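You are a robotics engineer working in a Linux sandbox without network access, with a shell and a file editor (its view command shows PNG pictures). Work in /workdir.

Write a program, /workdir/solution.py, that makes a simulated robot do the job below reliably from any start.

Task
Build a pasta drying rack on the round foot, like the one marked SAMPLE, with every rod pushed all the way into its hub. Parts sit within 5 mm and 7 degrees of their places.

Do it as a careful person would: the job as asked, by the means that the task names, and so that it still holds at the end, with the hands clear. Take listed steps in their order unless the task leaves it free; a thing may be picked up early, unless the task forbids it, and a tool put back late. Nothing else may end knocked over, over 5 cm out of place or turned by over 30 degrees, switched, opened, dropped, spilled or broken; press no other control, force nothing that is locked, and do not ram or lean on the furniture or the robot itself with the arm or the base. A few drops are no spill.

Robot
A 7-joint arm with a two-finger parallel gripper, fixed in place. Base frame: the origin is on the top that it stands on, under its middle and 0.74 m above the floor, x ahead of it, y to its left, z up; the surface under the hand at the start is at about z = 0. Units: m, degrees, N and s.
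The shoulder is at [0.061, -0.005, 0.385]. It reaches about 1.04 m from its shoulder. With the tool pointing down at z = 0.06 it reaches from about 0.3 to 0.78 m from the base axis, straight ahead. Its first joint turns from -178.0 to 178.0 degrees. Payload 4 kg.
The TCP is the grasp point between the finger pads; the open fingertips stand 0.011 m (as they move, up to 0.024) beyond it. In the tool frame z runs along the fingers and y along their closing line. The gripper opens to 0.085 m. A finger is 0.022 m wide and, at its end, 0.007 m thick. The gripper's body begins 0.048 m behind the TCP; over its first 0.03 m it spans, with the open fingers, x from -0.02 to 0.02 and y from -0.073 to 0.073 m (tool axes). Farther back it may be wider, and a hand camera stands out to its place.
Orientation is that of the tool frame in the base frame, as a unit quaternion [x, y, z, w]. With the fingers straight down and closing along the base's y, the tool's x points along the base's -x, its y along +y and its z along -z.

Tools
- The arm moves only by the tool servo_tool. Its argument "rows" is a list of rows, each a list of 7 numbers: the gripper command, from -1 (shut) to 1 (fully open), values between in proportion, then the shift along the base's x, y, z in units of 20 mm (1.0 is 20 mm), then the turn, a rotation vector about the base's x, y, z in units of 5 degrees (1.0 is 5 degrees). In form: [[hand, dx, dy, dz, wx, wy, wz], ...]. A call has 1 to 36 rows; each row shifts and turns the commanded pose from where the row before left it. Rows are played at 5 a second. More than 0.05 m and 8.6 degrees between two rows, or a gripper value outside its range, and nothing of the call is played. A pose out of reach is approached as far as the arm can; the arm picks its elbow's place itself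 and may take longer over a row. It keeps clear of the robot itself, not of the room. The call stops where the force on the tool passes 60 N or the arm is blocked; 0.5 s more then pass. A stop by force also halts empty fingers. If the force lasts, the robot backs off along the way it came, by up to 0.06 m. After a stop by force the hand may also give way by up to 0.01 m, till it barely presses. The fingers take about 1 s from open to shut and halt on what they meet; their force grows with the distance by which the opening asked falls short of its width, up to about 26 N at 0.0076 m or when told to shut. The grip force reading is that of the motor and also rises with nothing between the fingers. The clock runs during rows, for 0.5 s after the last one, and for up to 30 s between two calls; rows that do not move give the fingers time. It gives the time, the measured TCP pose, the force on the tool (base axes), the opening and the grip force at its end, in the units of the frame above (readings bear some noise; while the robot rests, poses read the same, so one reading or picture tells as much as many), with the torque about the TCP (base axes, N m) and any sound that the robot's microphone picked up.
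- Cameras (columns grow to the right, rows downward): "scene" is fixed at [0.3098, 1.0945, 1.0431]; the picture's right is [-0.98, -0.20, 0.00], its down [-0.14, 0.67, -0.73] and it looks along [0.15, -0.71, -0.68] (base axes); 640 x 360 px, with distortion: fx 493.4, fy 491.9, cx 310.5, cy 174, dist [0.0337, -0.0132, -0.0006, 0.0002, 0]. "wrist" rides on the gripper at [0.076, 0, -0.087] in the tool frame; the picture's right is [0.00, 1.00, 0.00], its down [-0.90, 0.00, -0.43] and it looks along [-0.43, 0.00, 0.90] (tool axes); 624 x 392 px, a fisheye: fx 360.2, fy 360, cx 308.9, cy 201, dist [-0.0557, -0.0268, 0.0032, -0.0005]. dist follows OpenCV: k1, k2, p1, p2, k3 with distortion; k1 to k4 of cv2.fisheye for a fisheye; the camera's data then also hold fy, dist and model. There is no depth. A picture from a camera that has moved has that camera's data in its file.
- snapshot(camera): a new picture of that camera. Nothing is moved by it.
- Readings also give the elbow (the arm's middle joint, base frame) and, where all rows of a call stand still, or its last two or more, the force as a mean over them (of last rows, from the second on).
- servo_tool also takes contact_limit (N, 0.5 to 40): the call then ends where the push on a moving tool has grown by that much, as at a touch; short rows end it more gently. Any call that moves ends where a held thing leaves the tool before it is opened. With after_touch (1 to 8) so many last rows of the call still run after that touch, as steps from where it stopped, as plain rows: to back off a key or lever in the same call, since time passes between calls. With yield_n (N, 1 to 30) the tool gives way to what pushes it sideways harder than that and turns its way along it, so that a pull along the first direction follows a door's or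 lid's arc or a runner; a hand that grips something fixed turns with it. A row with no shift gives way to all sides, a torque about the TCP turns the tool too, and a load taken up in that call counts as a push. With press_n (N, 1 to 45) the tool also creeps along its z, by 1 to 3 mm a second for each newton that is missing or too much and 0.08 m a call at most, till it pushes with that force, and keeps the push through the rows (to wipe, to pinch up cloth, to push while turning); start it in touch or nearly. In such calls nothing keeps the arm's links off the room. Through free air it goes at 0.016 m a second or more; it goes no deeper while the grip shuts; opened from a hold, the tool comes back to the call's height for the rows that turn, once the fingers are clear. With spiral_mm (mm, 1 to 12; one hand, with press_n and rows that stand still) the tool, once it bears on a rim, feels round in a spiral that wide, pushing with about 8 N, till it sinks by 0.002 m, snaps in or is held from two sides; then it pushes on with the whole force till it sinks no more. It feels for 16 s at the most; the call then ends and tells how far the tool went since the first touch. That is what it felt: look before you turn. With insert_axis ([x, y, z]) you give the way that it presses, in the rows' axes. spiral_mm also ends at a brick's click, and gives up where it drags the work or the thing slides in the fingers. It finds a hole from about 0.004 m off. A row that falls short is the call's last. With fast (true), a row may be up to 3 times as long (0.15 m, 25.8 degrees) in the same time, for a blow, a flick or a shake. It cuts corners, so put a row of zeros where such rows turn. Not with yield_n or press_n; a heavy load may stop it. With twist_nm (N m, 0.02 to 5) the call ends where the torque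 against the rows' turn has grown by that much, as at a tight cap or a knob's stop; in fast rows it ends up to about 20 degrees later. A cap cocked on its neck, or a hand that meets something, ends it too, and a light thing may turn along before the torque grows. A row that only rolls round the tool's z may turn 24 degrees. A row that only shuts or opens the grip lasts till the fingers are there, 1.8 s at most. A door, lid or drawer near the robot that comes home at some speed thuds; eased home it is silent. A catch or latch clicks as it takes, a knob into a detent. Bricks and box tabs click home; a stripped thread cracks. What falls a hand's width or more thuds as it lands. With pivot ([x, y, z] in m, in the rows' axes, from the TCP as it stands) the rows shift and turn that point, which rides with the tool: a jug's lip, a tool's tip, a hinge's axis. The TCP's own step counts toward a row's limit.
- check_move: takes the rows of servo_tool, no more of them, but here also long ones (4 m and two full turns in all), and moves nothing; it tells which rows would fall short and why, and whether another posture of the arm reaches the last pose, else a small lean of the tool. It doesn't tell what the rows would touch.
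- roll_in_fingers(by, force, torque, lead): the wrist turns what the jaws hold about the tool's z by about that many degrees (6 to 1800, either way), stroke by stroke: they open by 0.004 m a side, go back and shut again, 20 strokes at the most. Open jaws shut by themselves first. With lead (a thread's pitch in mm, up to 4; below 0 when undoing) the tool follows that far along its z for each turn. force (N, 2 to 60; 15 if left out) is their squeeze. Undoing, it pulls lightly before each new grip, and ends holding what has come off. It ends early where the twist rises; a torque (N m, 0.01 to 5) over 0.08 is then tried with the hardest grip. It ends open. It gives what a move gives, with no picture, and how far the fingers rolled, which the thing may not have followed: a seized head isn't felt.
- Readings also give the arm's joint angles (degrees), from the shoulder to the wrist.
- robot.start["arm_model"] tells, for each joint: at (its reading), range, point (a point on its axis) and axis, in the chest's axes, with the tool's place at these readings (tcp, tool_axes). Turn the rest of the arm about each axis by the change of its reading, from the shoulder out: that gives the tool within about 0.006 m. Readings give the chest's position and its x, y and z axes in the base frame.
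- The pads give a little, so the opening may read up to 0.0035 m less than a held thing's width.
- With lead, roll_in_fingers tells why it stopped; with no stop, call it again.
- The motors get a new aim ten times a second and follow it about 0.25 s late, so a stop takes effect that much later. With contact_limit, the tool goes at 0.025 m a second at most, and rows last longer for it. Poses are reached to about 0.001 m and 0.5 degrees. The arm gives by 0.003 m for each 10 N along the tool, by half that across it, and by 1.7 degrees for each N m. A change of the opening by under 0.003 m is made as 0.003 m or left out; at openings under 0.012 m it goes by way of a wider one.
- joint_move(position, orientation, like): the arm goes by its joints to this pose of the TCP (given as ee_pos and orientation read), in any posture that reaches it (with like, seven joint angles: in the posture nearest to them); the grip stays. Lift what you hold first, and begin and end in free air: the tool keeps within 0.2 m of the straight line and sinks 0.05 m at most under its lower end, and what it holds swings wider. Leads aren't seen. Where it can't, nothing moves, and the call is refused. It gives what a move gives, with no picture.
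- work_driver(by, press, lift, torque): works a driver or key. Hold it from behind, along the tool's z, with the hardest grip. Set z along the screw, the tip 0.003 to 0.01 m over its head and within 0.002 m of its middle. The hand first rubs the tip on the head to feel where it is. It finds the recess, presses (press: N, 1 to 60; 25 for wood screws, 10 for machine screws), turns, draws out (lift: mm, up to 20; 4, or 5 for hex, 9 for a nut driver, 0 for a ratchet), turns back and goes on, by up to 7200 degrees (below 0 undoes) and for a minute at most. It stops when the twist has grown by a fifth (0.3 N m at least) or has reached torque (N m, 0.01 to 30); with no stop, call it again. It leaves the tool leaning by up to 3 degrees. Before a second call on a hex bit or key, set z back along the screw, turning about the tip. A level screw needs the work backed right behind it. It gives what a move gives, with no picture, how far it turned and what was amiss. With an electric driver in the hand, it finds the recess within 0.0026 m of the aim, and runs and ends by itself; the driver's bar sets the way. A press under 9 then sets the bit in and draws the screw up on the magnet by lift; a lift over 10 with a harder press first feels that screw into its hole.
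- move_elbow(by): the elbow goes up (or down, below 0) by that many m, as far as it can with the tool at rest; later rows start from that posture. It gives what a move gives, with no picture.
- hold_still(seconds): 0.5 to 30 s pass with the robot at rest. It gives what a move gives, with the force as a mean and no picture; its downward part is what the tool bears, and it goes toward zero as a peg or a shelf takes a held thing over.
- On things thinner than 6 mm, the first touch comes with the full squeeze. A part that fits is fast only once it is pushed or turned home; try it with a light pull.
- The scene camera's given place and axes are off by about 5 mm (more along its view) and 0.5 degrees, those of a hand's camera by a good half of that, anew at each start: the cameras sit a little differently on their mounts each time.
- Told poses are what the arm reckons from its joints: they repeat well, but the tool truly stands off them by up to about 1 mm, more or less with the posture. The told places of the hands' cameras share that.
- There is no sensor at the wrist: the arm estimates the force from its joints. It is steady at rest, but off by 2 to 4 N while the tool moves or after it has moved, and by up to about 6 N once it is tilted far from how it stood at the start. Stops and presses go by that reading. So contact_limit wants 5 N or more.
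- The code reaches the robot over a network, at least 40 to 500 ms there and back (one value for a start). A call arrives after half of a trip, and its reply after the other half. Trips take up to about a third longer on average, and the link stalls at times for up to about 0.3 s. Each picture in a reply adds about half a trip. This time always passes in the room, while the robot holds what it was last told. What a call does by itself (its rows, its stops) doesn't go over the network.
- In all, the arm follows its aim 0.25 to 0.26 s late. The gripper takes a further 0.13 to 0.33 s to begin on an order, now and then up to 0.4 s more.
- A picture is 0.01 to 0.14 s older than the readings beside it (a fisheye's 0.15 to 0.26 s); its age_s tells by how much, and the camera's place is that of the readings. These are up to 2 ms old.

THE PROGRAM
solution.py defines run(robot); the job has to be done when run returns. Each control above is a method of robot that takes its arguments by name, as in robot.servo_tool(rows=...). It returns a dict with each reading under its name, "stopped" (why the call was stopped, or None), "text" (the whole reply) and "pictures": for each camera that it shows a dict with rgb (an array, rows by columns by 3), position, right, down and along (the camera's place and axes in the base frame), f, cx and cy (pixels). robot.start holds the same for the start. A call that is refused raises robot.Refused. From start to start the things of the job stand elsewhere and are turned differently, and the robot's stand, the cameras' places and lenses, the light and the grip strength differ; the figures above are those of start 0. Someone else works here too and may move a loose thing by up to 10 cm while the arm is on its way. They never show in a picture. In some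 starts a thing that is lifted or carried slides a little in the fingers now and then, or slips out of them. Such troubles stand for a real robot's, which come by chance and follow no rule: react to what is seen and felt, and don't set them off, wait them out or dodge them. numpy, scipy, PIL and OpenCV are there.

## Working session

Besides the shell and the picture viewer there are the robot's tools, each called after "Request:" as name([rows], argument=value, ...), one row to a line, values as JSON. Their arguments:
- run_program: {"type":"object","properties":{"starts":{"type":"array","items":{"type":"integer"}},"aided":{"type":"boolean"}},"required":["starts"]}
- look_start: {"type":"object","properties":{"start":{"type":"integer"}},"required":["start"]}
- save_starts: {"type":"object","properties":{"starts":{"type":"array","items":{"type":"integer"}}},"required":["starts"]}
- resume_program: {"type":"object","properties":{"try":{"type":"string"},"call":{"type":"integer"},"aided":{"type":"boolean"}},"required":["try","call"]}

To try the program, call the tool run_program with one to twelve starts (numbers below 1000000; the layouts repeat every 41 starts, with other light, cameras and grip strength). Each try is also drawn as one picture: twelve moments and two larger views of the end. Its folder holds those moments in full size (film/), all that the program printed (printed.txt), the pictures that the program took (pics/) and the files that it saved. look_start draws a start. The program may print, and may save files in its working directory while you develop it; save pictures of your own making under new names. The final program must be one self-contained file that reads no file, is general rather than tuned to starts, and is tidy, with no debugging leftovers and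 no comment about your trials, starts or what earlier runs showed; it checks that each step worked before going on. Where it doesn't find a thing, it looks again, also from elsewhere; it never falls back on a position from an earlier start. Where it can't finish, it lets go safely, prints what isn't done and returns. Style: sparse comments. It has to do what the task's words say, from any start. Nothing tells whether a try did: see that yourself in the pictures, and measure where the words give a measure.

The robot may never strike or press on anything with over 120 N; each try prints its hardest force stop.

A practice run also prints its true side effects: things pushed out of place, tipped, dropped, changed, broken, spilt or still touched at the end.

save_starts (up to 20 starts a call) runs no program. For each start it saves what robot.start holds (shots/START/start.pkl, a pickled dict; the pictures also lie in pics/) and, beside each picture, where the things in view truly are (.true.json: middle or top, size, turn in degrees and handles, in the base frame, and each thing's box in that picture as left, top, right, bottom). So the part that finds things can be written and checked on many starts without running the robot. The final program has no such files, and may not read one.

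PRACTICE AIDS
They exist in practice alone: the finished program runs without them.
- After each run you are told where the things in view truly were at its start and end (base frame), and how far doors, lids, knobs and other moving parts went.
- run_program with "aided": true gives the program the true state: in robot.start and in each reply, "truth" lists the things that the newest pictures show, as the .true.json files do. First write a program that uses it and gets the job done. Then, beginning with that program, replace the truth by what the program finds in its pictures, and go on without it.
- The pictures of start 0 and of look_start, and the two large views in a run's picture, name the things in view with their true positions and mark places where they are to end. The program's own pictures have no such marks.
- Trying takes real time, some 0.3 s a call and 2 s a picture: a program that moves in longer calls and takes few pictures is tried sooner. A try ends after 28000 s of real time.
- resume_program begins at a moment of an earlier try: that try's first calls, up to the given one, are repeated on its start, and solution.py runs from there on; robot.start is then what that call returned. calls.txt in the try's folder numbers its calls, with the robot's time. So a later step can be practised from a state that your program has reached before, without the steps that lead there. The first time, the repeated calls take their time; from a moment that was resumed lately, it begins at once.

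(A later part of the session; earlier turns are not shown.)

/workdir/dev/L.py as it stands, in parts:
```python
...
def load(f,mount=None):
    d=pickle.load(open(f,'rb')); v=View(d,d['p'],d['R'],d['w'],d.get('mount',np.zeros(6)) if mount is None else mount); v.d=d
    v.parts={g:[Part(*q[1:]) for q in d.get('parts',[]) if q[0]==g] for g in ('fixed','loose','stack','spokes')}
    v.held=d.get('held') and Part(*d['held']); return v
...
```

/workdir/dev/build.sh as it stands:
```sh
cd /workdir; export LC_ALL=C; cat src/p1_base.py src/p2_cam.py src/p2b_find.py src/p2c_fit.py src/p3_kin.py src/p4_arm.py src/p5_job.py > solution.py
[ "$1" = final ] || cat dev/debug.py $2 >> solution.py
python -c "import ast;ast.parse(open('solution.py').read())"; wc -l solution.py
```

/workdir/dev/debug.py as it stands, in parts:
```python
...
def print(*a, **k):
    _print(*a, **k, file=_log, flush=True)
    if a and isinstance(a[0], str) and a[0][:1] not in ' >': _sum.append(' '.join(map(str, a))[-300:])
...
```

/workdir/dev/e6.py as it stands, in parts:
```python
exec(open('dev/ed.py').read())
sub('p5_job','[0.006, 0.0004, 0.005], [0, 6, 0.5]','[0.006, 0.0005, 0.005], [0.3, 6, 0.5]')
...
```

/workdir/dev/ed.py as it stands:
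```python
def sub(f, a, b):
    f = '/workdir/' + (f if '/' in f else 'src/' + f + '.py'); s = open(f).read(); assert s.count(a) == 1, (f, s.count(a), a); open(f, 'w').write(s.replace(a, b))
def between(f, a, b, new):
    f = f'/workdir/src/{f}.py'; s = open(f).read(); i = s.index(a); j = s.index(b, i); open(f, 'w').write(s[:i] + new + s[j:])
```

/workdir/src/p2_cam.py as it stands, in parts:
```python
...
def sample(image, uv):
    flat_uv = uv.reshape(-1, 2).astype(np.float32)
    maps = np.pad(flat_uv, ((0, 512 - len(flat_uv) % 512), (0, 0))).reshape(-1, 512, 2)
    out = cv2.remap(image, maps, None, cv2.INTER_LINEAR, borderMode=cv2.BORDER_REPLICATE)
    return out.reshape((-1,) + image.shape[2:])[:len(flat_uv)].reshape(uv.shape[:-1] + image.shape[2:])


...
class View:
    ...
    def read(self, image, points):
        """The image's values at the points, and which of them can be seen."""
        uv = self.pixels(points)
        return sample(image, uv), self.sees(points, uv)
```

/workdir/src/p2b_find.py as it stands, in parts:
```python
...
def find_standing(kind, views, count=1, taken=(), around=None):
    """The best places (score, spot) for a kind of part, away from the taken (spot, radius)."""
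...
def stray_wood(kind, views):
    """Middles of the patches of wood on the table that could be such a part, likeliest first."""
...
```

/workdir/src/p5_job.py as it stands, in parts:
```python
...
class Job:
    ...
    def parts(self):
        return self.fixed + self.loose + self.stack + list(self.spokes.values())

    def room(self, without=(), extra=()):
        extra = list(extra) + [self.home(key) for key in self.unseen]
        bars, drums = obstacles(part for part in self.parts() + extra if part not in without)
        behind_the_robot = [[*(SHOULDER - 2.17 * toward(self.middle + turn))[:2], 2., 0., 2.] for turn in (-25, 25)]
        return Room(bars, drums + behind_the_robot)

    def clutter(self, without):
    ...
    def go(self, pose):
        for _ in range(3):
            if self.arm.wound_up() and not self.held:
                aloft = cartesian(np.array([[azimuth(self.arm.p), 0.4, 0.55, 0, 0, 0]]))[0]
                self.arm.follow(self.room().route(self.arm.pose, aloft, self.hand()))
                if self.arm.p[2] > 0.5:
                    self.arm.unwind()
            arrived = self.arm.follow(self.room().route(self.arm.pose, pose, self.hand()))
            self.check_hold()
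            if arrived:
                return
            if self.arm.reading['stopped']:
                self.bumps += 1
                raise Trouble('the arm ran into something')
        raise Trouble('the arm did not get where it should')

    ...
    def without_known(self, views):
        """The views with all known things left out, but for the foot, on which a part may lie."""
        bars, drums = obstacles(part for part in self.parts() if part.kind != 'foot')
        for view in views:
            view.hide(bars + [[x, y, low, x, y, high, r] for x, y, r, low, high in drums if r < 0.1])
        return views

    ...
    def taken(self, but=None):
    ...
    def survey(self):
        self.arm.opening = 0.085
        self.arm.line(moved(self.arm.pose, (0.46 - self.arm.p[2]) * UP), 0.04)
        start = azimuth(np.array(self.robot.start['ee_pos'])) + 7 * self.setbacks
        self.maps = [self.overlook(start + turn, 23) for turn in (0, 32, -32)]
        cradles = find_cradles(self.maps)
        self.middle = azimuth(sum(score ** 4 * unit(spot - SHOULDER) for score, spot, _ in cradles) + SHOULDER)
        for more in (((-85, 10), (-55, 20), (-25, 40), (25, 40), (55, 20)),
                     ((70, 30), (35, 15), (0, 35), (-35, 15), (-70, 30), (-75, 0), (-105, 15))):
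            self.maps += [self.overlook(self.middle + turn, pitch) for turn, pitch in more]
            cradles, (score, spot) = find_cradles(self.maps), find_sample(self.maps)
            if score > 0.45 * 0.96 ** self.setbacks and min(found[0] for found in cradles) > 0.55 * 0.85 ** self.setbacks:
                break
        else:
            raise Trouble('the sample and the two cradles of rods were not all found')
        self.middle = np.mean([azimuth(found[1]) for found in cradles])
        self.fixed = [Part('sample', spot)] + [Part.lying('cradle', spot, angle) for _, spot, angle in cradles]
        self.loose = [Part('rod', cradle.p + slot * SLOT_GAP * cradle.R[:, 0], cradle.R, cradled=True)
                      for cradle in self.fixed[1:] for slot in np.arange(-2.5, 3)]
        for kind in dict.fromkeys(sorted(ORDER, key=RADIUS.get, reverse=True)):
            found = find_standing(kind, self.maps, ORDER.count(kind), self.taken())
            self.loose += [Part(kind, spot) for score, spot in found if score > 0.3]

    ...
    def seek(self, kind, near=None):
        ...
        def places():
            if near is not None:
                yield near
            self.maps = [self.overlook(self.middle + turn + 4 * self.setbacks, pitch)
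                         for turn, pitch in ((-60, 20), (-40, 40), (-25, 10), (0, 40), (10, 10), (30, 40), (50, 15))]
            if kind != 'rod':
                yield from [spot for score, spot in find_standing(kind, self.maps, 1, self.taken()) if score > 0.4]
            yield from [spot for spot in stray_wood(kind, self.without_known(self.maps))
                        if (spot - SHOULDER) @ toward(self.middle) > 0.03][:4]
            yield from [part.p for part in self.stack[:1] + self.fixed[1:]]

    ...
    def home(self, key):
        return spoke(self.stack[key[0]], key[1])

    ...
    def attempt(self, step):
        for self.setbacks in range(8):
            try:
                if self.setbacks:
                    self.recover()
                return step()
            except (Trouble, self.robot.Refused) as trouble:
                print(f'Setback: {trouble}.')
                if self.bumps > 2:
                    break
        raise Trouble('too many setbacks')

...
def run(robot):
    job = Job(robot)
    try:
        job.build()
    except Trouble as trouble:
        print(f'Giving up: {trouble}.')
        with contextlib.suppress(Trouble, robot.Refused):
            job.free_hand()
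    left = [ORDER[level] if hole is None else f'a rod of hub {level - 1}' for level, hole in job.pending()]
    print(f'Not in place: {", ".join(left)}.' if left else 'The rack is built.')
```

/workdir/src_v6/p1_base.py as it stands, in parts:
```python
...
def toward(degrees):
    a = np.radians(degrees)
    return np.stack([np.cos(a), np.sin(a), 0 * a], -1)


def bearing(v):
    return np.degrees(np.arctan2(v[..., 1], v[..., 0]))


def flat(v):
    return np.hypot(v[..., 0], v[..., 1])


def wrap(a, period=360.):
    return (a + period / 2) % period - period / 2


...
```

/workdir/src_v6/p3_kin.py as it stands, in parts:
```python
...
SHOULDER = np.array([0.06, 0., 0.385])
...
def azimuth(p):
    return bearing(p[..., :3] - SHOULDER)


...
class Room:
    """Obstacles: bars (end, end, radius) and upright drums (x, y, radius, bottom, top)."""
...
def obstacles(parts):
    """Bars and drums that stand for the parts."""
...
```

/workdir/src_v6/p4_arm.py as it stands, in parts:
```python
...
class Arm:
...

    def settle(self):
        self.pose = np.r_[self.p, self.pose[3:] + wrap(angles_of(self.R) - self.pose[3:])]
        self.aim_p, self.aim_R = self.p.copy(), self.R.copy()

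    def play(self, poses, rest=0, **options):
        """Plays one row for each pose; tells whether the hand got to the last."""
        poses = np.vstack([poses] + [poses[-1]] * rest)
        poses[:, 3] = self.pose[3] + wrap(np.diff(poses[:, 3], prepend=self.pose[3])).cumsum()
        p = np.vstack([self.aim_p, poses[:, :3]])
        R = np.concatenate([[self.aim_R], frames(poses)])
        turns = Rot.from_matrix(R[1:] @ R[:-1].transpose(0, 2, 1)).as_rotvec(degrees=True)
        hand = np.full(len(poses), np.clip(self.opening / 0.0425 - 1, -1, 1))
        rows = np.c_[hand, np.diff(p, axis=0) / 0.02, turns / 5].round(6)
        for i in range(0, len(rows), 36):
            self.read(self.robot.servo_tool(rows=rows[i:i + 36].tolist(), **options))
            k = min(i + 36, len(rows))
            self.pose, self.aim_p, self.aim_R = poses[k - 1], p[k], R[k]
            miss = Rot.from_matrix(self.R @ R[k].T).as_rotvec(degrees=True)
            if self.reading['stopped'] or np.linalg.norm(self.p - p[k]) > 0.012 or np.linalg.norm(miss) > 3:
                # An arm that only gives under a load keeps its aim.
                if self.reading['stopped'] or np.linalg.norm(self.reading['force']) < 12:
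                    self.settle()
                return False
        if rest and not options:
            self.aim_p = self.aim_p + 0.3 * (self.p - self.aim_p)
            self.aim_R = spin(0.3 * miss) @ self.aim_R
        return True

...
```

```bash
cd /workdir && cat > /tmp/m.py <<'E'
exec(open('dev/L.py').read())
seen={}
for d in sorted(glob.glob('runs/0[3-5]*_start*')):
    s=int(d.split('start')[1])
    f=d+'/v30.pkl'
    if os.path.exists(f):
        try: v=load(f)
        except Exception as e: continue
        if len(v.parts['fixed'])==3: seen[s%41]=(d,v.parts)
for s in sorted(seen):
    d,P=seen[s]; F=P['fixed']; mid=np.mean([azimuth(c.p) for c in F[1:]])
    n=toward(azimuth(F[0].p)+90)
    print(s,d[5:],'mid %.0f  sample rel %.0f r %.2f  cradle line normal rel %.0f'%(mid,azimuth(F[0].p)-mid,flat(F[0].p-SHOULDER),wrap(bearing(F[1].p-F[2].p)-90-mid,180)),'min ahead of line %.2f'%min((p.p-SHOULDER)@n for p in P['loose']), 'az range',np.round([min(azimuth(p.p)-mid for p in P['loose']),max(azimuth(p.p)-mid for p in P['loose'])]))
E
python /tmp/m.py
```

```text
0 058_start82 mid 22  sample rel -54 r 0.52  cradle line normal rel 28 min ahead of line 0.15 az range [-32.  52.]
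1 058_start83 mid -2  sample rel -82 r 0.38  cradle line normal rel 10 min ahead of line 0.28 az range [-36.  40.]
2 058_start84 mid -7  sample rel -63 r 0.38  cradle line normal rel 9 min ahead of line 0.19 az range [-41.  43.]
3 058_start85 mid -1  sample rel -68 r 0.40  cradle line normal rel 3 min ahead of line 0.35 az range [-37.  51.]
4 052_start45 mid 19  sample rel -68 r 0.36  cradle line normal rel 6 min ahead of line 0.22 az range [-37.  52.]
5 056_start5 mid 32  sample rel -76 r 0.36  cradle line normal rel -2 min ahead of line 0.24 az range [-46.  43.]
6 051_start47 mid 47  sample rel -68 r 0.42  cradle line normal rel 5 min ahead of line 0.28 az range [-32.  38.]
7 052_start48 mid -5  sample rel -62 r 0.37  cradle line normal rel -1 min ahead of line 0.29 az range [-35.  44.]
8 052_start49 mid 43  sample rel -79 r 0.42  cradle line normal rel 1 min ahead of line 0.19 az range [-37.  52.]
9 055_start9 mid 54  sample rel -69 r 0.44  cradle line normal rel -3 min ahead of line 0.24 az range [-40.  54.]
10 051_start51 mid -3  sample rel -88 r 0.40  cradle line normal rel 2 min ahead of line 0.21 az range [-57.  61.]
11 057_start52 mid -0  sample rel -56 r 0.71  cradle line normal rel 23 min ahead of line 0.25 az range [-28.  36.]
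12 057_start53 mid 13  sample rel -85 r 0.40  cradle line normal rel 2 min ahead of line 0.19 az range [-38.  50.]
13 051_start54 mid -7  sample rel -49 r 0.76  cradle line normal rel 47 min ahead of line 0.05 az range [-38.  31.]
14 051_start55 mid -9  sample rel -68 r 0.49  cradle line normal rel 2 min ahead of line 0.34 az range [-34.  49.]
15 057_start56 mid 39  sample rel -82 r 0.43  cradle line normal rel 0 min ahead of line 0.25 az range [-32.  42.]
16 057_start57 mid 29  sample rel -64 r 0.59  cradle line normal rel 15 min ahead of line 0.18 az range [-38.  40.]
17 057_start58 mid -27  sample rel -62 r 0.59  cradle line normal rel 13 min ahead of line 0.27 az range [-37.  40.]
18 052_start59 mid 59  sample rel -73 r 0.38  cradle line normal rel -3 min ahead of line 0.25 az range [-43.  33.]
19 057_start60 mid 4  sample rel -63 r 0.51  cradle line normal rel 22 min ahead of line 0.32 az range [-36.  40.]
20 057_start61 mid 39  sample rel -89 r 0.36  cradle line normal rel 5 min ahead of line 0.15 az range [-45.  57.]
21 057_start62 mid 37  sample rel -91 r 0.34  cradle line normal rel 14 min ahead of line 0.35 az range [-40.  44.]
22 057_start63 mid 35  sample rel -57 r 0.37  cradle line normal rel 21 min ahead of line 0.16 az range [-45.  47.]
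23 057_start64 mid -24  sample rel -83 r 0.44  cradle line normal rel 20 min ahead of line 0.14 az range [-44.  63.]
24 057_start65 mid 21  sample rel -75 r 0.45  cradle line normal rel 19 min ahead of line 0.28 az range [-37.  40.]
25 057_start66 mid 38  sample rel -80 r 0.38  cradle line normal rel 0 min ahead of line 0.22 az range [-40.  34.]
26 058_start67 mid -3  sample rel -76 r 0.37  cradle line normal rel 5 min ahead of line 0.14 az range [-45.  71.]
27 058_start68 mid 49  sample rel -70 r 0.49  cradle line normal rel 9 min ahead of line 0.21 az range [-35.  58.]
28 058_start69 mid 28  sample rel -76 r 0.34  cradle line normal rel 9 min ahead of line 0.26 az range [-41.  40.]
29 058_start70 mid 31  sample rel -74 r 0.37  cradle line normal rel -0 min ahead of line 0.22 az range [-35.  55.]
30 048_start71 mid 16  sample rel -70 r 0.46  cradle line normal rel 11 min ahead of line 0.19 az range [-39.  50.]
31 058_start72 mid 11  sample rel -78 r 0.39  cradle line normal rel 4 min ahead of line 0.35 az range [-43.  42.]
32 058_start73 mid 23  sample rel -62 r 0.58  cradle line normal rel 24 min ahead of line 0.17 az range [-37.  46.]
33 058_start74 mid 37  sample rel -78 r 0.36  cradle line normal rel -1 min ahead of line 0.22 az range [-32.  60.]
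34 056_start34 mid 51  sample rel -80 r 0.34  cradle line normal rel 11 min ahead of line 0.26 az range [-51.  42.]
35 052_start76 mid 22  sample rel -74 r 0.43  cradle line normal rel 15 min ahead of line 0.24 az range [-34.  41.]
36 058_start77 mid 34  sample rel -90 r 0.40  cradle line normal rel 2 min ahead of line 0.21 az range [-45.  43.]
37 052_start78 mid 43  sample rel -80 r 0.52  cradle line normal rel 15 min ahead of line 0.16 az range [-38.  39.]
38 052_start79 mid -2  sample rel -74 r 0.42  cradle line normal rel 18 min ahead of line 0.15 az range [-46.  37.]
39 052_start80 mid 41  sample rel -75 r 0.51  cradle line normal rel 11 min ahead of line 0.32 az range [-37.  40.]
```

```bash
cd /workdir && cp -r src src_v7 && cat > /tmp/e.py <<'E'
exec(open('dev/ed.py').read())
sub('p5_job','''    def room(self, without=(), extra=()):
        extra = list(extra) + [self.home(key) for key in self.unseen]
        bars, drums = obstacles(part for part in self.parts() + extra if part not in without)
        behind_the_robot = [[*(SHOULDER - 2.17 * toward(self.middle + turn))[:2], 2., 0., 2.] for turn in (-25, 25)]
        return Room(bars, drums + behind_the_robot)
''','''    def wall(self):
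        """Wide drums that stand for the wall close behind the robot and the sample."""
        faces = [(SHOULDER, self.middle + turn) for turn in (-25, 25)]
        faces += [(part.p, azimuth(part.p) + np.copysign(90, self.middle - azimuth(part.p))) for part in self.fixed[:1]]
        return [[*(p - 2.17 * toward(facing))[:2], 2., 0., 2.] for p, facing in faces]

    def in_reach(self, spot):
        return 0.15 < flat(spot - SHOULDER) < 0.8 and all(flat(spot - [x, y, 0]) > r + 0.14 for x, y, r, _, _ in self.wall())

    def room(self, without=(), extra=()):
        extra = list(extra) + [self.home(key) for key in self.unseen]
        bars, drums = obstacles(part for part in self.parts() + extra if part not in without)
        return Room(bars, drums + self.wall())
''')
sub('p5_job','''            if self.arm.reading['stopped']:
                self.bumps''','''            if self.arm.reading['stopped'] or self.arm.loaded():
                self.bumps''')
sub('p4_arm','''np.linalg.norm(self.reading['force']) < 12:''','''not self.loaded():''')
sub('p4_arm','''    def settle(self):''','''    def loaded(self):
        return np.linalg.norm(self.reading['force']) > 12

    def settle(self):''')
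sub('p5_job','(-75, 0), (-105, 15)','(-75, 0), (-50, 45)')
sub('p5_job','''            if kind != 'rod':
                yield from [spot for score, spot in find_standing(kind, self.maps, 1, self.taken()) if score > 0.4]
            yield from [spot for spot in stray_wood(kind, self.without_known(self.maps))
                        if (spot - SHOULDER) @ toward(self.middle) > 0.03][:4]
''','''            standing = [] if kind == 'rod' else find_standing(kind, self.maps, 1, self.taken())
            spots = [spot for score, spot in standing if score > 0.4] + stray_wood(kind, self.without_known(self.maps))
            yield from [spot for spot in spots if self.in_reach(spot)][:5]
''')
sub('p5_job','''            if near is not None:
                yield near''','''            if near is not None and self.in_reach(near):
                yield near''')
sub('p5_job','''for score, spot in found if score > 0.3]''','''for score, spot in found if score > 0.3 and self.in_reach(spot)]''')
sub('p5_job','except (Trouble, self.robot.Refused) as trouble:','except (Trouble, ValueError, self.robot.Refused) as trouble:')
sub('p5_job','with contextlib.suppress(Trouble, robot.Refused):','with contextlib.suppress(Trouble, ValueError, robot.Refused):')
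E
python /tmp/e.py; cat > /tmp/m.py <<'E'
exec(open('dev/L.py').read())
seen={}
for d in sorted(glob.glob('runs/0[3-5]*_start*')):
    s=int(d.split('start')[1])
    f=d+'/v20.pkl'
    if os.path.exists(f):
        try: v=load(f)
        except Exception as e: continue
        if len(v.parts['fixed'])==3: seen[s%41]=(d,v.parts)
out=[]
for s in sorted(seen):
    d,P=seen[s]; j=Job.__new__(Job); j.fixed=P['fixed']; j.middle=np.mean([azimuth(c.p) for c in j.fixed[1:]])
    W=np.array(j.wall()); L=np.array([p.p for p in P['loose']]); U=np.array([p.p for p in P['loose'] if p.upright])
    out.append([s,flat(U-SHOULDER).min(),flat(U-SHOULDER).max(),*(flat(U[:,None,:2]-W[:,:2])-2).min(0),(flat(L[:,:2]-W[2,:2])-2).min()])
out=np.array(out); print(out.min(0),out.max(0)); print(np.sort(out[:,2])[-5:],np.sort(out[:,1])[:5],np.sort(out[:,3])[:5])
E
python /tmp/m.py; cat src/p2c_fit.py
```

```text
[0.     0.1494 0.4929 0.1563 0.2983 0.2788 0.2788] [39.      0.4669  0.9383  0.5431  0.5462  0.5279  0.5279]
[0.71   0.7137 0.7432 0.778  0.9383] [0.1494 0.1607 0.1777 0.1917 0.2   ] [0.1563 0.1927 0.2167 0.2248 0.2255]


# ---------------------------------------------------------------- measuring things

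NEARBY = np.vstack([np.zeros(3), 0.006 * toward(np.arange(0, 360, 90)), 0.012 * toward(np.arange(0, 360, 45))])


def outline(kind, eye):
    """Points and tangents of the edges that a turned part shows to an eye, in its own frame."""
    r, z = np.array(PROFILE[kind]).T
    normal = unit(np.c_[np.diff(z), -np.diff(r)])
    level = normal[:, 0] * r[:-1] - normal[:, 1] * (eye[2] - z[:-1])
    points, tangents = [], []
    for j in range(1, len(r) - 1):
        out = toward(np.linspace(0, 360, int(24 + 900 * r[j]), endpoint=False))
        below, above = (normal[k, 0] * (out @ eye) > level[k] for k in (j - 1, j))
        keep = (below != above) | (below & (normal[j - 1] @ normal[j] < (0.8 if kind == 'rod' else 0.3)))
        points.append(out[keep] * r[j] + z[j] * UP)
        tangents.append(np.cross(UP, out[keep]))
        if abs(level[j]) < normal[j, 0] * flat(eye):
            t = np.linspace(0, 1, int((z[j + 1] - z[j]) / 0.003) + 3)[1:-1, None]
            graze = np.degrees(np.arccos(level[j] / normal[j, 0] / flat(eye)))
            for out in toward(bearing(eye) + np.array([-graze, graze])):
                a, b = out * r[j] + z[j] * UP, out * r[j + 1] + z[j + 1] * UP
                points.append(a + t * (b - a))
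                tangents.append(unit(b - a) + 0 * t)
    points, tangents = np.vstack(points), np.vstack(tangents)
    ray = points[:, None] + unit(eye - points)[:, None] * np.geomspace(0.003, 0.18, 40)[:, None]
    peg = PEG_H * (kind in PEG_TURN)
    solid = np.interp(ray[..., 2], z[1:] + np.arange(len(z) - 1) * 1e-9, r[1:], left=0)
    solid = np.maximum(solid, 0.011 * ((ray[..., 2] > z[-1]) & (ray[..., 2] < z[-1] + peg)))
    keep = np.all(flat(ray) > solid - 0.0004, 1)
    return points[keep], tangents[keep]


def peg_outline(kind, eye):
    base, t = HEIGHT[kind] * UP, np.linspace(-0.75, 0.75, 7)[:, None]
    points, tangents = [], []
    for out in toward(PEG_TURN[kind] + np.arange(4) * 90.):
        side = np.cross(UP, out)
        for z in (PEG_H, 0.)[:1 + int(out @ eye > 0.025)]:
            points.append(base + z * UP + PEG_HALF * (out + t * side))
            tangents.append(side + 0 * t)
        if max(out @ eye, side @ eye) > 0.025:
            points.append(base + PEG_HALF * (out + side) + (1 + t[1::2]) * PEG_H / 2 * UP)
            tangents.append(UP + 0 * t[1::2])
    return np.vstack(points), np.vstack(tangents)


def contrast(view, points, tangents, offsets):
    """Colour change across edges at the given offsets (px), with their pixels and normals."""
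    uv = view.pixels(points)
    along = unit(view.pixels(points + 1e-4 * tangents) - uv + 1e-12)
    normal = along[:, ::-1] * [1, -1]
    spots = uv[:, None] + offsets[:, None] * normal[:, None]
    step = sum(k * sample(view.smooth, spots + (k * 0.6 * normal + j * along)[:, None]) for k in (-1, 1) for j in (-1, 0, 1))
    return np.linalg.norm(step, axis=-1) / 3.6, uv, normal


def peg_turn(kind, views, p, R=np.eye(3)):
    """The turn about its own axis at which a part's peg fits the pictures best."""
    angles, scores = np.arange(0, 90, 2.), []
    for turned in R @ spin(angles[:, None] * UP):
        total = []
        for view in views:
            points, tangents = peg_outline(kind, (view.eye - p) @ turned)
            edge = contrast(view, p + points @ turned.T, tangents @ turned.T, np.array([-0.8, 0, 0.8]))[0]
            total.append(np.sqrt(edge.max(1)).mean())
        scores.append(np.mean(total))
    return angles[np.argmax(scores)]


def fit(kind, views, place, spread, widths=(10, 6, 3, 2, 1.5, 1.5), peg=False, start=0., upto=np.inf):
    """Fits place(x) -> (position, rotation) to the part's edges; x has the given spread about 0.

    Returns x, and for the worst view the share of the edges that lie where they should.
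    """
    spread = np.asarray(spread, float)
    x = start + 0 * spread
    for width in widths:
        offsets = np.arange(-width, width + 0.1, 0.5)
        found, (p, R) = [], place(x)
        for view in views:
            eye = (view.eye - p) @ R
            points, tangents = map(np.vstack, zip(*[part(kind, eye) for part in (outline, peg_outline)[:1 + peg]]))
            seen = view.sees(p + points @ R.T, view.pixels(p + points @ R.T)) & (points[:, 2] < upto)
            if seen.sum() < 12:
                return x, 0.
            edge, uv, normal = contrast(view, p + points[seen] @ R.T, tangents[seen] @ R.T, offsets)
            left, middle, right = edge[:, :-2], edge[:, 1:-1], edge[:, 2:]
            peak = offsets[1:-1] + 0.25 * (left - right) / np.minimum(left - 2 * middle + right, -1e-6)
            merit = np.sqrt(middle) * ((middle > left) & (middle >= right)) * np.exp(-(offsets[1:-1] / width) ** 2)
            best = np.arange(len(uv)), merit.argmax(1)
            trust = np.clip((middle[best] - 2.5) / 6, 0, 1) * (merit[best] > 0)
            found.append((points[seen], uv + normal * np.clip(peak[best], -width, width)[:, None], normal, trust))

        def misses(x):
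            p, R = place(x)
            return np.concatenate([dot(v.pixels(p + f[0] @ R.T) - f[1], f[2]) for v, f in zip(views, found)])

        miss, trust = misses(x), np.concatenate([f[3] for f in found])
        slope = np.array([misses(x + d) - miss for d in np.diag(spread * 0.01)]).T * 100
        change = np.zeros(len(x))
        for scale in np.maximum(np.array([0.7, 0.35, 0.2, 0.2]) * width, 0.5):
            weight = trust / (1 + ((miss + slope @ change) / scale) ** 2) ** 2 / scale ** 2 / 6
            change = -np.linalg.solve(slope.T * weight @ slope + np.eye(len(x)), slope.T * weight @ miss + x / spread)
        x = x + change * spread
    good = np.split((np.abs(misses(x)) < 1.2) & (trust > 0.2), np.cumsum([len(f[3]) for f in found])[:-1])
    return x, min(g.mean() for g in good)


def measure(part, views, shift, turn, axes=np.eye(3), pivot=None, starts=((0, 0, 0),), **options):
    """(quality, part) after fitting, with the spreads of shift and turn given in the axes."""
    pivot = part.p if pivot is None else pivot

    def place(x):
        turned = spin(axes @ x[3:])
        return pivot + axes @ x[:3] + turned @ (part.p - pivot), turned @ part.R

    best = 0., part
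    for start in starts:
        x, quality = fit(part.kind, views, place, np.r_[shift, turn] + 1e-7, start=np.pad(start, (0, 6 - len(start))), **options)
        if quality > best[0] + 0.05:
            best = quality, Part(part.kind, *place(x))
        if quality > 0.75:
            break
    return best


def end_shift(rod, views, way, reach=0.012):
    """By how much the rod must slide that way for its ends to fit the edges best."""
    shifts = np.arange(-reach, reach, 0.0002)
    total, count = 0 * shifts, 0 * shifts + 2
    for view in views:
        points, tangents = outline('rod', (view.eye - rod.p) @ rod.R)
        ends = (np.abs(tangents[:, 2]) < 0.9) & (points[:, 2] * (way @ rod.axis) > 0)
        points = (rod.p + shifts[:, None, None] * way + points[ends] @ rod.R.T).reshape(-1, 3)
        edge, uv, _ = contrast(view, points, np.tile(tangents[ends] @ rod.R.T, (len(shifts), 1)), np.zeros(1))
        seen = view.sees(points, uv).reshape(len(shifts), -1)
        total += (np.log(edge + 2).reshape(seen.shape) * seen).sum(1)
        count += seen.sum(1)
    edges = total / count
    # An edge that lies well beyond another one is likely to belong to the background.
    earlier = np.maximum.accumulate(np.pad(edges, (22, 0), 'edge'))[:-22]
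    return shifts[np.argmax(edges * (1 - 0.2 * np.abs(shifts) / reach) - earlier / 4 - np.abs(shifts))]


def fit_standing(kind, views, p):
    """(quality, part) for a part that stands upright near p."""
    quality, part = measure(Part(kind, p), views, [0.01, 0.01, 0], [0, 0, 0])
    if kind in PEG_TURN and quality > 0.4:
        part = Part.standing(kind, part.p, peg_turn(kind, views, part.p))
        part = measure(part, views, [0.003, 0.003, 0], [0, 0, 5], widths=(2.5, 2, 1.5, 1.5), peg=True)[1]
    return quality, part


def fallen_guesses(kind, view, spot, count=4):
    """The likeliest ways for a part to rest near the spot, going by the edges in one view."""
    spots = spot + grid(*[np.arange(-0.14, 0.14, 0.004)] * 2, [0])
    spots = spots[view.read(view.wood, spots + RADIUS[kind] * UP)[0] > 0.5]
    step = {'rod': 3, 'post': 5}.get(kind, 15)
    ways = [(turn, tilt) for tilt in RESTING_TILTS[kind] for turn in range(0, (180 if kind == 'rod' else 360) if tilt % 180 else 1, step)]
    scores = np.zeros((len(ways), len(spots)))
    for score, way in zip(scores, ways if len(spots) else ()):
        part = Part.resting(kind, np.zeros(3), *way)
        edge, along = (a @ part.R.T for a in outline(kind, (view.eye - spot - part.p) @ part.R))
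        edge, along = (a[np.linspace(0, len(a) - 1, 44).astype(int)] for a in (edge + part.p, along))
        across = 0.0025 * unit(np.cross(along, view.eye - spot - edge))
        ends = PROFILE[kind][0][1] + 0.003, PROFILE[kind][-1][1] - 0.003 + PEG_H * (kind in PEG_TURN)
        wood, seen = view.read(view.wood, spots[:, None] + part.point(np.linspace(*ends, 14)[:, None]))
        solid = (1 - ((1 - wood) * seen).mean(1)) ** 6 * (seen.mean(1) > 0.25)
        keep = solid > 0.3
        if keep.any():
            (a, seen_a), (b, seen_b) = (view.read(view.smooth, spots[keep, None] + edge + k * across) for k in (-1, 1))
            seen = seen_a & seen_b
            score[keep] = solid[keep] * (np.tanh(np.linalg.norm(a - b, axis=-1) / 45) * seen).sum(1) / (seen.sum(1) + 15)
    guesses, (turns, tilts) = [], np.array(ways).T
    while len(guesses) < count and scores.max(initial=0) > 0.15:
        i, j = np.unravel_index(scores.argmax(), scores.shape)
        guesses.append(Part.resting(kind, spots[j], *ways[i]))
        alike = (tilts == tilts[i]) & (np.abs(wrap(turns - turns[i], 180 if kind == 'rod' else 360)) < 25)
        scores[np.ix_(alike, flat(spots - spots[j]) < 0.02)] = 0
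    return guesses


def socket_is_up(part, views):
    """Tells whether the upper end of a part is dark in the middle."""
    face = part.point(max(z for r, z in PROFILE[part.kind] if r > 0.015) * (part.axis[2] > 0))
    points = face + np.array([0.002, 0.013])[:, None, None] * toward(np.arange(0, 360, 30.)) @ part.R.T
    middle, ring = sum(view.read(view.smooth[..., 0], points)[0].mean(1) for view in views)
    return middle < 0.6 * ring


def fit_fallen(kind, views, spot):
    """(quality, part) for a part that rests near the spot in any way, on the table or on other things."""
    found = [(0., None)]
    for view in views:
        for guess in fallen_guesses(kind, view, spot):
            ray, slopes = view.eye - guess.middle, (0, 10, -10) if kind in ('rod', 'post') else (0,)
            axes = Part.lying(kind, guess.p, guess.yaw - 90).R
            for rise, slope in grid([0, 0.012, 0.024], slopes):
                turned = spin(slope * axes[:, 0]) @ guess.R
                part = Part(kind, guess.middle + ray * rise / ray[2] - MIDDLE[kind] * turned[:, 2], turned)
                quality, part = measure(part, views, [0.008] * 3, [8, 8, 0], part.R, part.middle)
                if kind != 'rod' and abs(part.axis[2]) > 0.7 and socket_is_up(part, views) != (part.axis[2] < 0):
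                    part = Part(kind, part.point(HEIGHT[kind]), part.R @ FLIP)
                    quality, part = measure(part, views, [0.008] * 3, [8, 8, 0], part.R, part.middle)
                if kind in PEG_TURN:
                    quality -= 0.2 * (1 - share_of(views, 'wood', part.point(HEIGHT[kind] + 0.008)[None])[0])
                core = part.middle + np.linspace(-0.07, 0.07, 15)[:, None] * part.axis * (kind == 'rod')
                if part.middle[2] > RADIUS[kind] * (kind != 'foot') - 0.008 and share_of(views, 'wood', core).mean() > 0.4:
                    found.append((quality, part))
    return max(found, key=lambda f: f[0])


def hanging(home, out, swing=0.):
    """A rod in its hole. The farther it stands out of it, the more it droops."""
    mouth, turned = home.point(NOSE), spin(swing * UP) @ spin(-DROOP / (1 - 50 * out) * home.R[:, 0])
    return Part('rod', mouth + turned @ (home.point(-out) - mouth), turned @ home.R)


def fit_spoke(home, views):
    """(quality, rod) for the rod in a hole."""
    mouth, starts = home.point(NOSE), [(0, 0, 0, 0, swing) for swing in (0, 2.5, -2.5, 5, -5, 7.5, -7.5)]
    views = [view for view in views if view.read(view.wood, hanging(home, 0).point(np.array([[-0.07], [-0.09]])))[1].all()]
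    found = [measure(hanging(home, out), views, [0.001, 0.0005, 0.004], [0.7, 4, 0], home.R, mouth, starts, upto=-0.03)
             for out in (0, 0.006, 0.011) if views]
    quality, rod = max(found, key=lambda f: f[0] - 8 * abs((f[1].p - home.p) @ home.axis), default=(0., home))
    swing = bearing(mouth - rod.point(-ROD_HALF)) - bearing(home.axis)
    rod = hanging(home, 0, swing)
    return quality, hanging(home, end_shift(rod, views, -rod.axis - 0.4 * UP), swing)


def fit_mount(views, foot):
    """The camera's offset from its told place, from views of the foot in each of which the arm errs a little."""
    def place(x):
        for view, error in zip(views, x[8:].reshape(-1, 3)):
            view.remount(x[2:8] + np.pad(error, (0, 3)))
        return foot.p + [x[0], x[1], 0], foot.R

    spread = np.repeat([0.01, 0.003, 0.3, 0.0005], [2, 3, 3, 3 * len(views)])
    x, quality = fit('foot', views, place, spread, (14, 10, 6, 3, 2, 1.5, 1.5))
    place(x)
    return quality, x[2:8]
```

```bash
cd /workdir && cat > /tmp/m.py <<'E'
exec(open('dev/L.py').read())
R=[]
for s in range(40):
    for f in glob.glob(f'shots/{s}/pics/*.true.json'):
        d=json.load(open(f))
        for t in d['things']:
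            if s==0 and not R: print(t)
            k=[k for k in t if 'middle' in k or 'pos' in k or 'top' in k]
            if any(w in t['name'] for w in ('foot','post','hub','knob')) and k: R.append((round(float(flat(np.array(t[k[0]])-SHOULDER)),3),s,t['name']))
R=sorted(set(R)); print(R[:5],R[-6:])
E
python /tmp/m.py
```

```text
{'name': 'round rack foot', 'centre': [0.569, 0.084, 0.02], 'size': [0.164, 0.164, 0.039], 'yaw': 127.0, 'tilt': 0, 'foot_top_z': [0.0, 0.039], 'box': [405, 67, 548, 229]}Traceback (most recent call last):
  File "/tmp/m.py", line 9, in <module>
    if any(w in t['name'] for w in ('foot','post','hub','knob')) and k: R.append((round(float(flat(np.array(t[k[0]])-SHOULDER)),3),s,t['name']))
                                                                                                   ~~~~~~~~~~~~~~~~~^~~~~~~~~
ValueError: operands could not be broadcast together with shapes (2,) (3,) 
```

```bash
cd /workdir && sed -i "s/k=\[k for k in t.*/k=['centre']/" /tmp/m.py && python /tmp/m.py | tail -1
```

```text
[(0.15, 38, 'rack hub'), (0.161, 37, 'rack hub'), (0.178, 0, 'rack hub'), (0.19, 8, 'rack hub'), (0.2, 2, 'rack hub')] [(0.644, 18, 'rack hub'), (0.679, 36, 'rack hub'), (0.714, 32, 'rack post'), (0.715, 22, 'rack post'), (0.744, 0, 'rack post'), (0.744, 11, 'rack post')]
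```

```bash
cd /workdir && cat > /tmp/e.py <<'E'
exec(open('dev/ed.py').read())
sub('p5_job','0.15 < flat(spot - SHOULDER) < 0.8 and all(flat(spot - [x, y, 0]) > r + 0.14','0.1 < flat(spot - SHOULDER) < 0.88 and all(flat(spot - [x, y, 0]) > r + 0.12')
E
python /tmp/e.py; bash dev/build.sh final; python -m pyflakes solution.py 2>&1 | head; python - <<'E'
import ast,re,collections
s=open('/workdir/solution.py').read()
t=ast.parse(s)
names=[n.name for n in ast.walk(t) if isinstance(n,(ast.FunctionDef,ast.ClassDef))]
for n in t.body:
    if isinstance(n,ast.Assign):
        for x in ast.walk(n.targets[0]):
            if isinstance(x,ast.Name): names.append(x.id)
for n in names:
    if len(re.findall(r'\b'+n+r'\b',s))<2: print('unused',n)
attrs=collections.Counter(n.attr for n in ast.walk(t) if isinstance(n,ast.Attribute) and isinstance(n.ctx,ast.Load))
for n in ast.walk(t):
    if isinstance(n,ast.Attribute) and isinstance(n.ctx,ast.Store) and not attrs[n.attr]: print('unused attr',n.attr)
print(max(len(l) for l in s.splitlines()), sum(len(l)>130 for l in s.splitlines()))
E
grep -n '#' solution.py; cat dev/ends.py; (time python dev/fake.py 4 4 4 8) 2>&1 | tail -12
```

```text
1940 solution.py
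python3.13: No module named pyflakes
unused run
unused attr table
140 8
138:# ---------------------------------------------------------------- pictures
215:# ---------------------------------------------------------------- finding things
364:# ---------------------------------------------------------------- measuring things
504:    # An edge that lies well beyond another one is likely to belong to the background.
608:# ---------------------------------------------------------------- reach and clearance
673:    # The wrist may pass through its straight position only within the plane of the arm.
798:# ---------------------------------------------------------------- grasps
918:# ---------------------------------------------------------------- the arm
958:                # An arm that only gives under a load keeps its aim.
1008:# ---------------------------------------------------------------- the job
1022:    # ------------------------------------------------------------ moving and looking
1098:        # A picture is older than its readings, so the hand has to be at rest beforehand.
1136:    # ------------------------------------------------------------ finding the parts
1262:    # ------------------------------------------------------------ picking up and setting down
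1427:    # ------------------------------------------------------------ making room
1493:    # ------------------------------------------------------------ stacking
1633:    # ------------------------------------------------------------ the rods
1810:    # ------------------------------------------------------------ checking and recovering
import sys,glob,cv2,numpy as np
ims=[]
for d in sorted(sum([glob.glob(f'runs/{int(a):03d}_start*') for a in sys.argv[1:]],[])):
    f=max(glob.glob(d+'/pics/*wrist*.[pj][np]g'),key=lambda f:int(f.split('/')[-1].split('_')[0]))
    im=cv2.resize(cv2.imread(f),(468,294),interpolation=cv2.INTER_AREA); cv2.putText(im,d[5:],(5,20),0,.6,(255,255,0),2); ims.append(im)
while len(ims)%4: ims.append(ims[0]*0)
cv2.imwrite('pics/a.png',np.vstack([np.hstack(ims[k:k+4]) for k in range(0,len(ims),4)]))
post 4 / 4 picks [0 0 2 2] setbacks [4] t 1.2
hub 4 / 4 picks [0 0 4] setbacks [4] t 3.6
knob 4 / 4 picks [0 0 1 3] setbacks [4] t 4.2
rod 8 / 8 picks [0 0 5 3] setbacks [8] t 1.2

real	0m25.680s
user	0m46.468s
sys	0m1.008s
```

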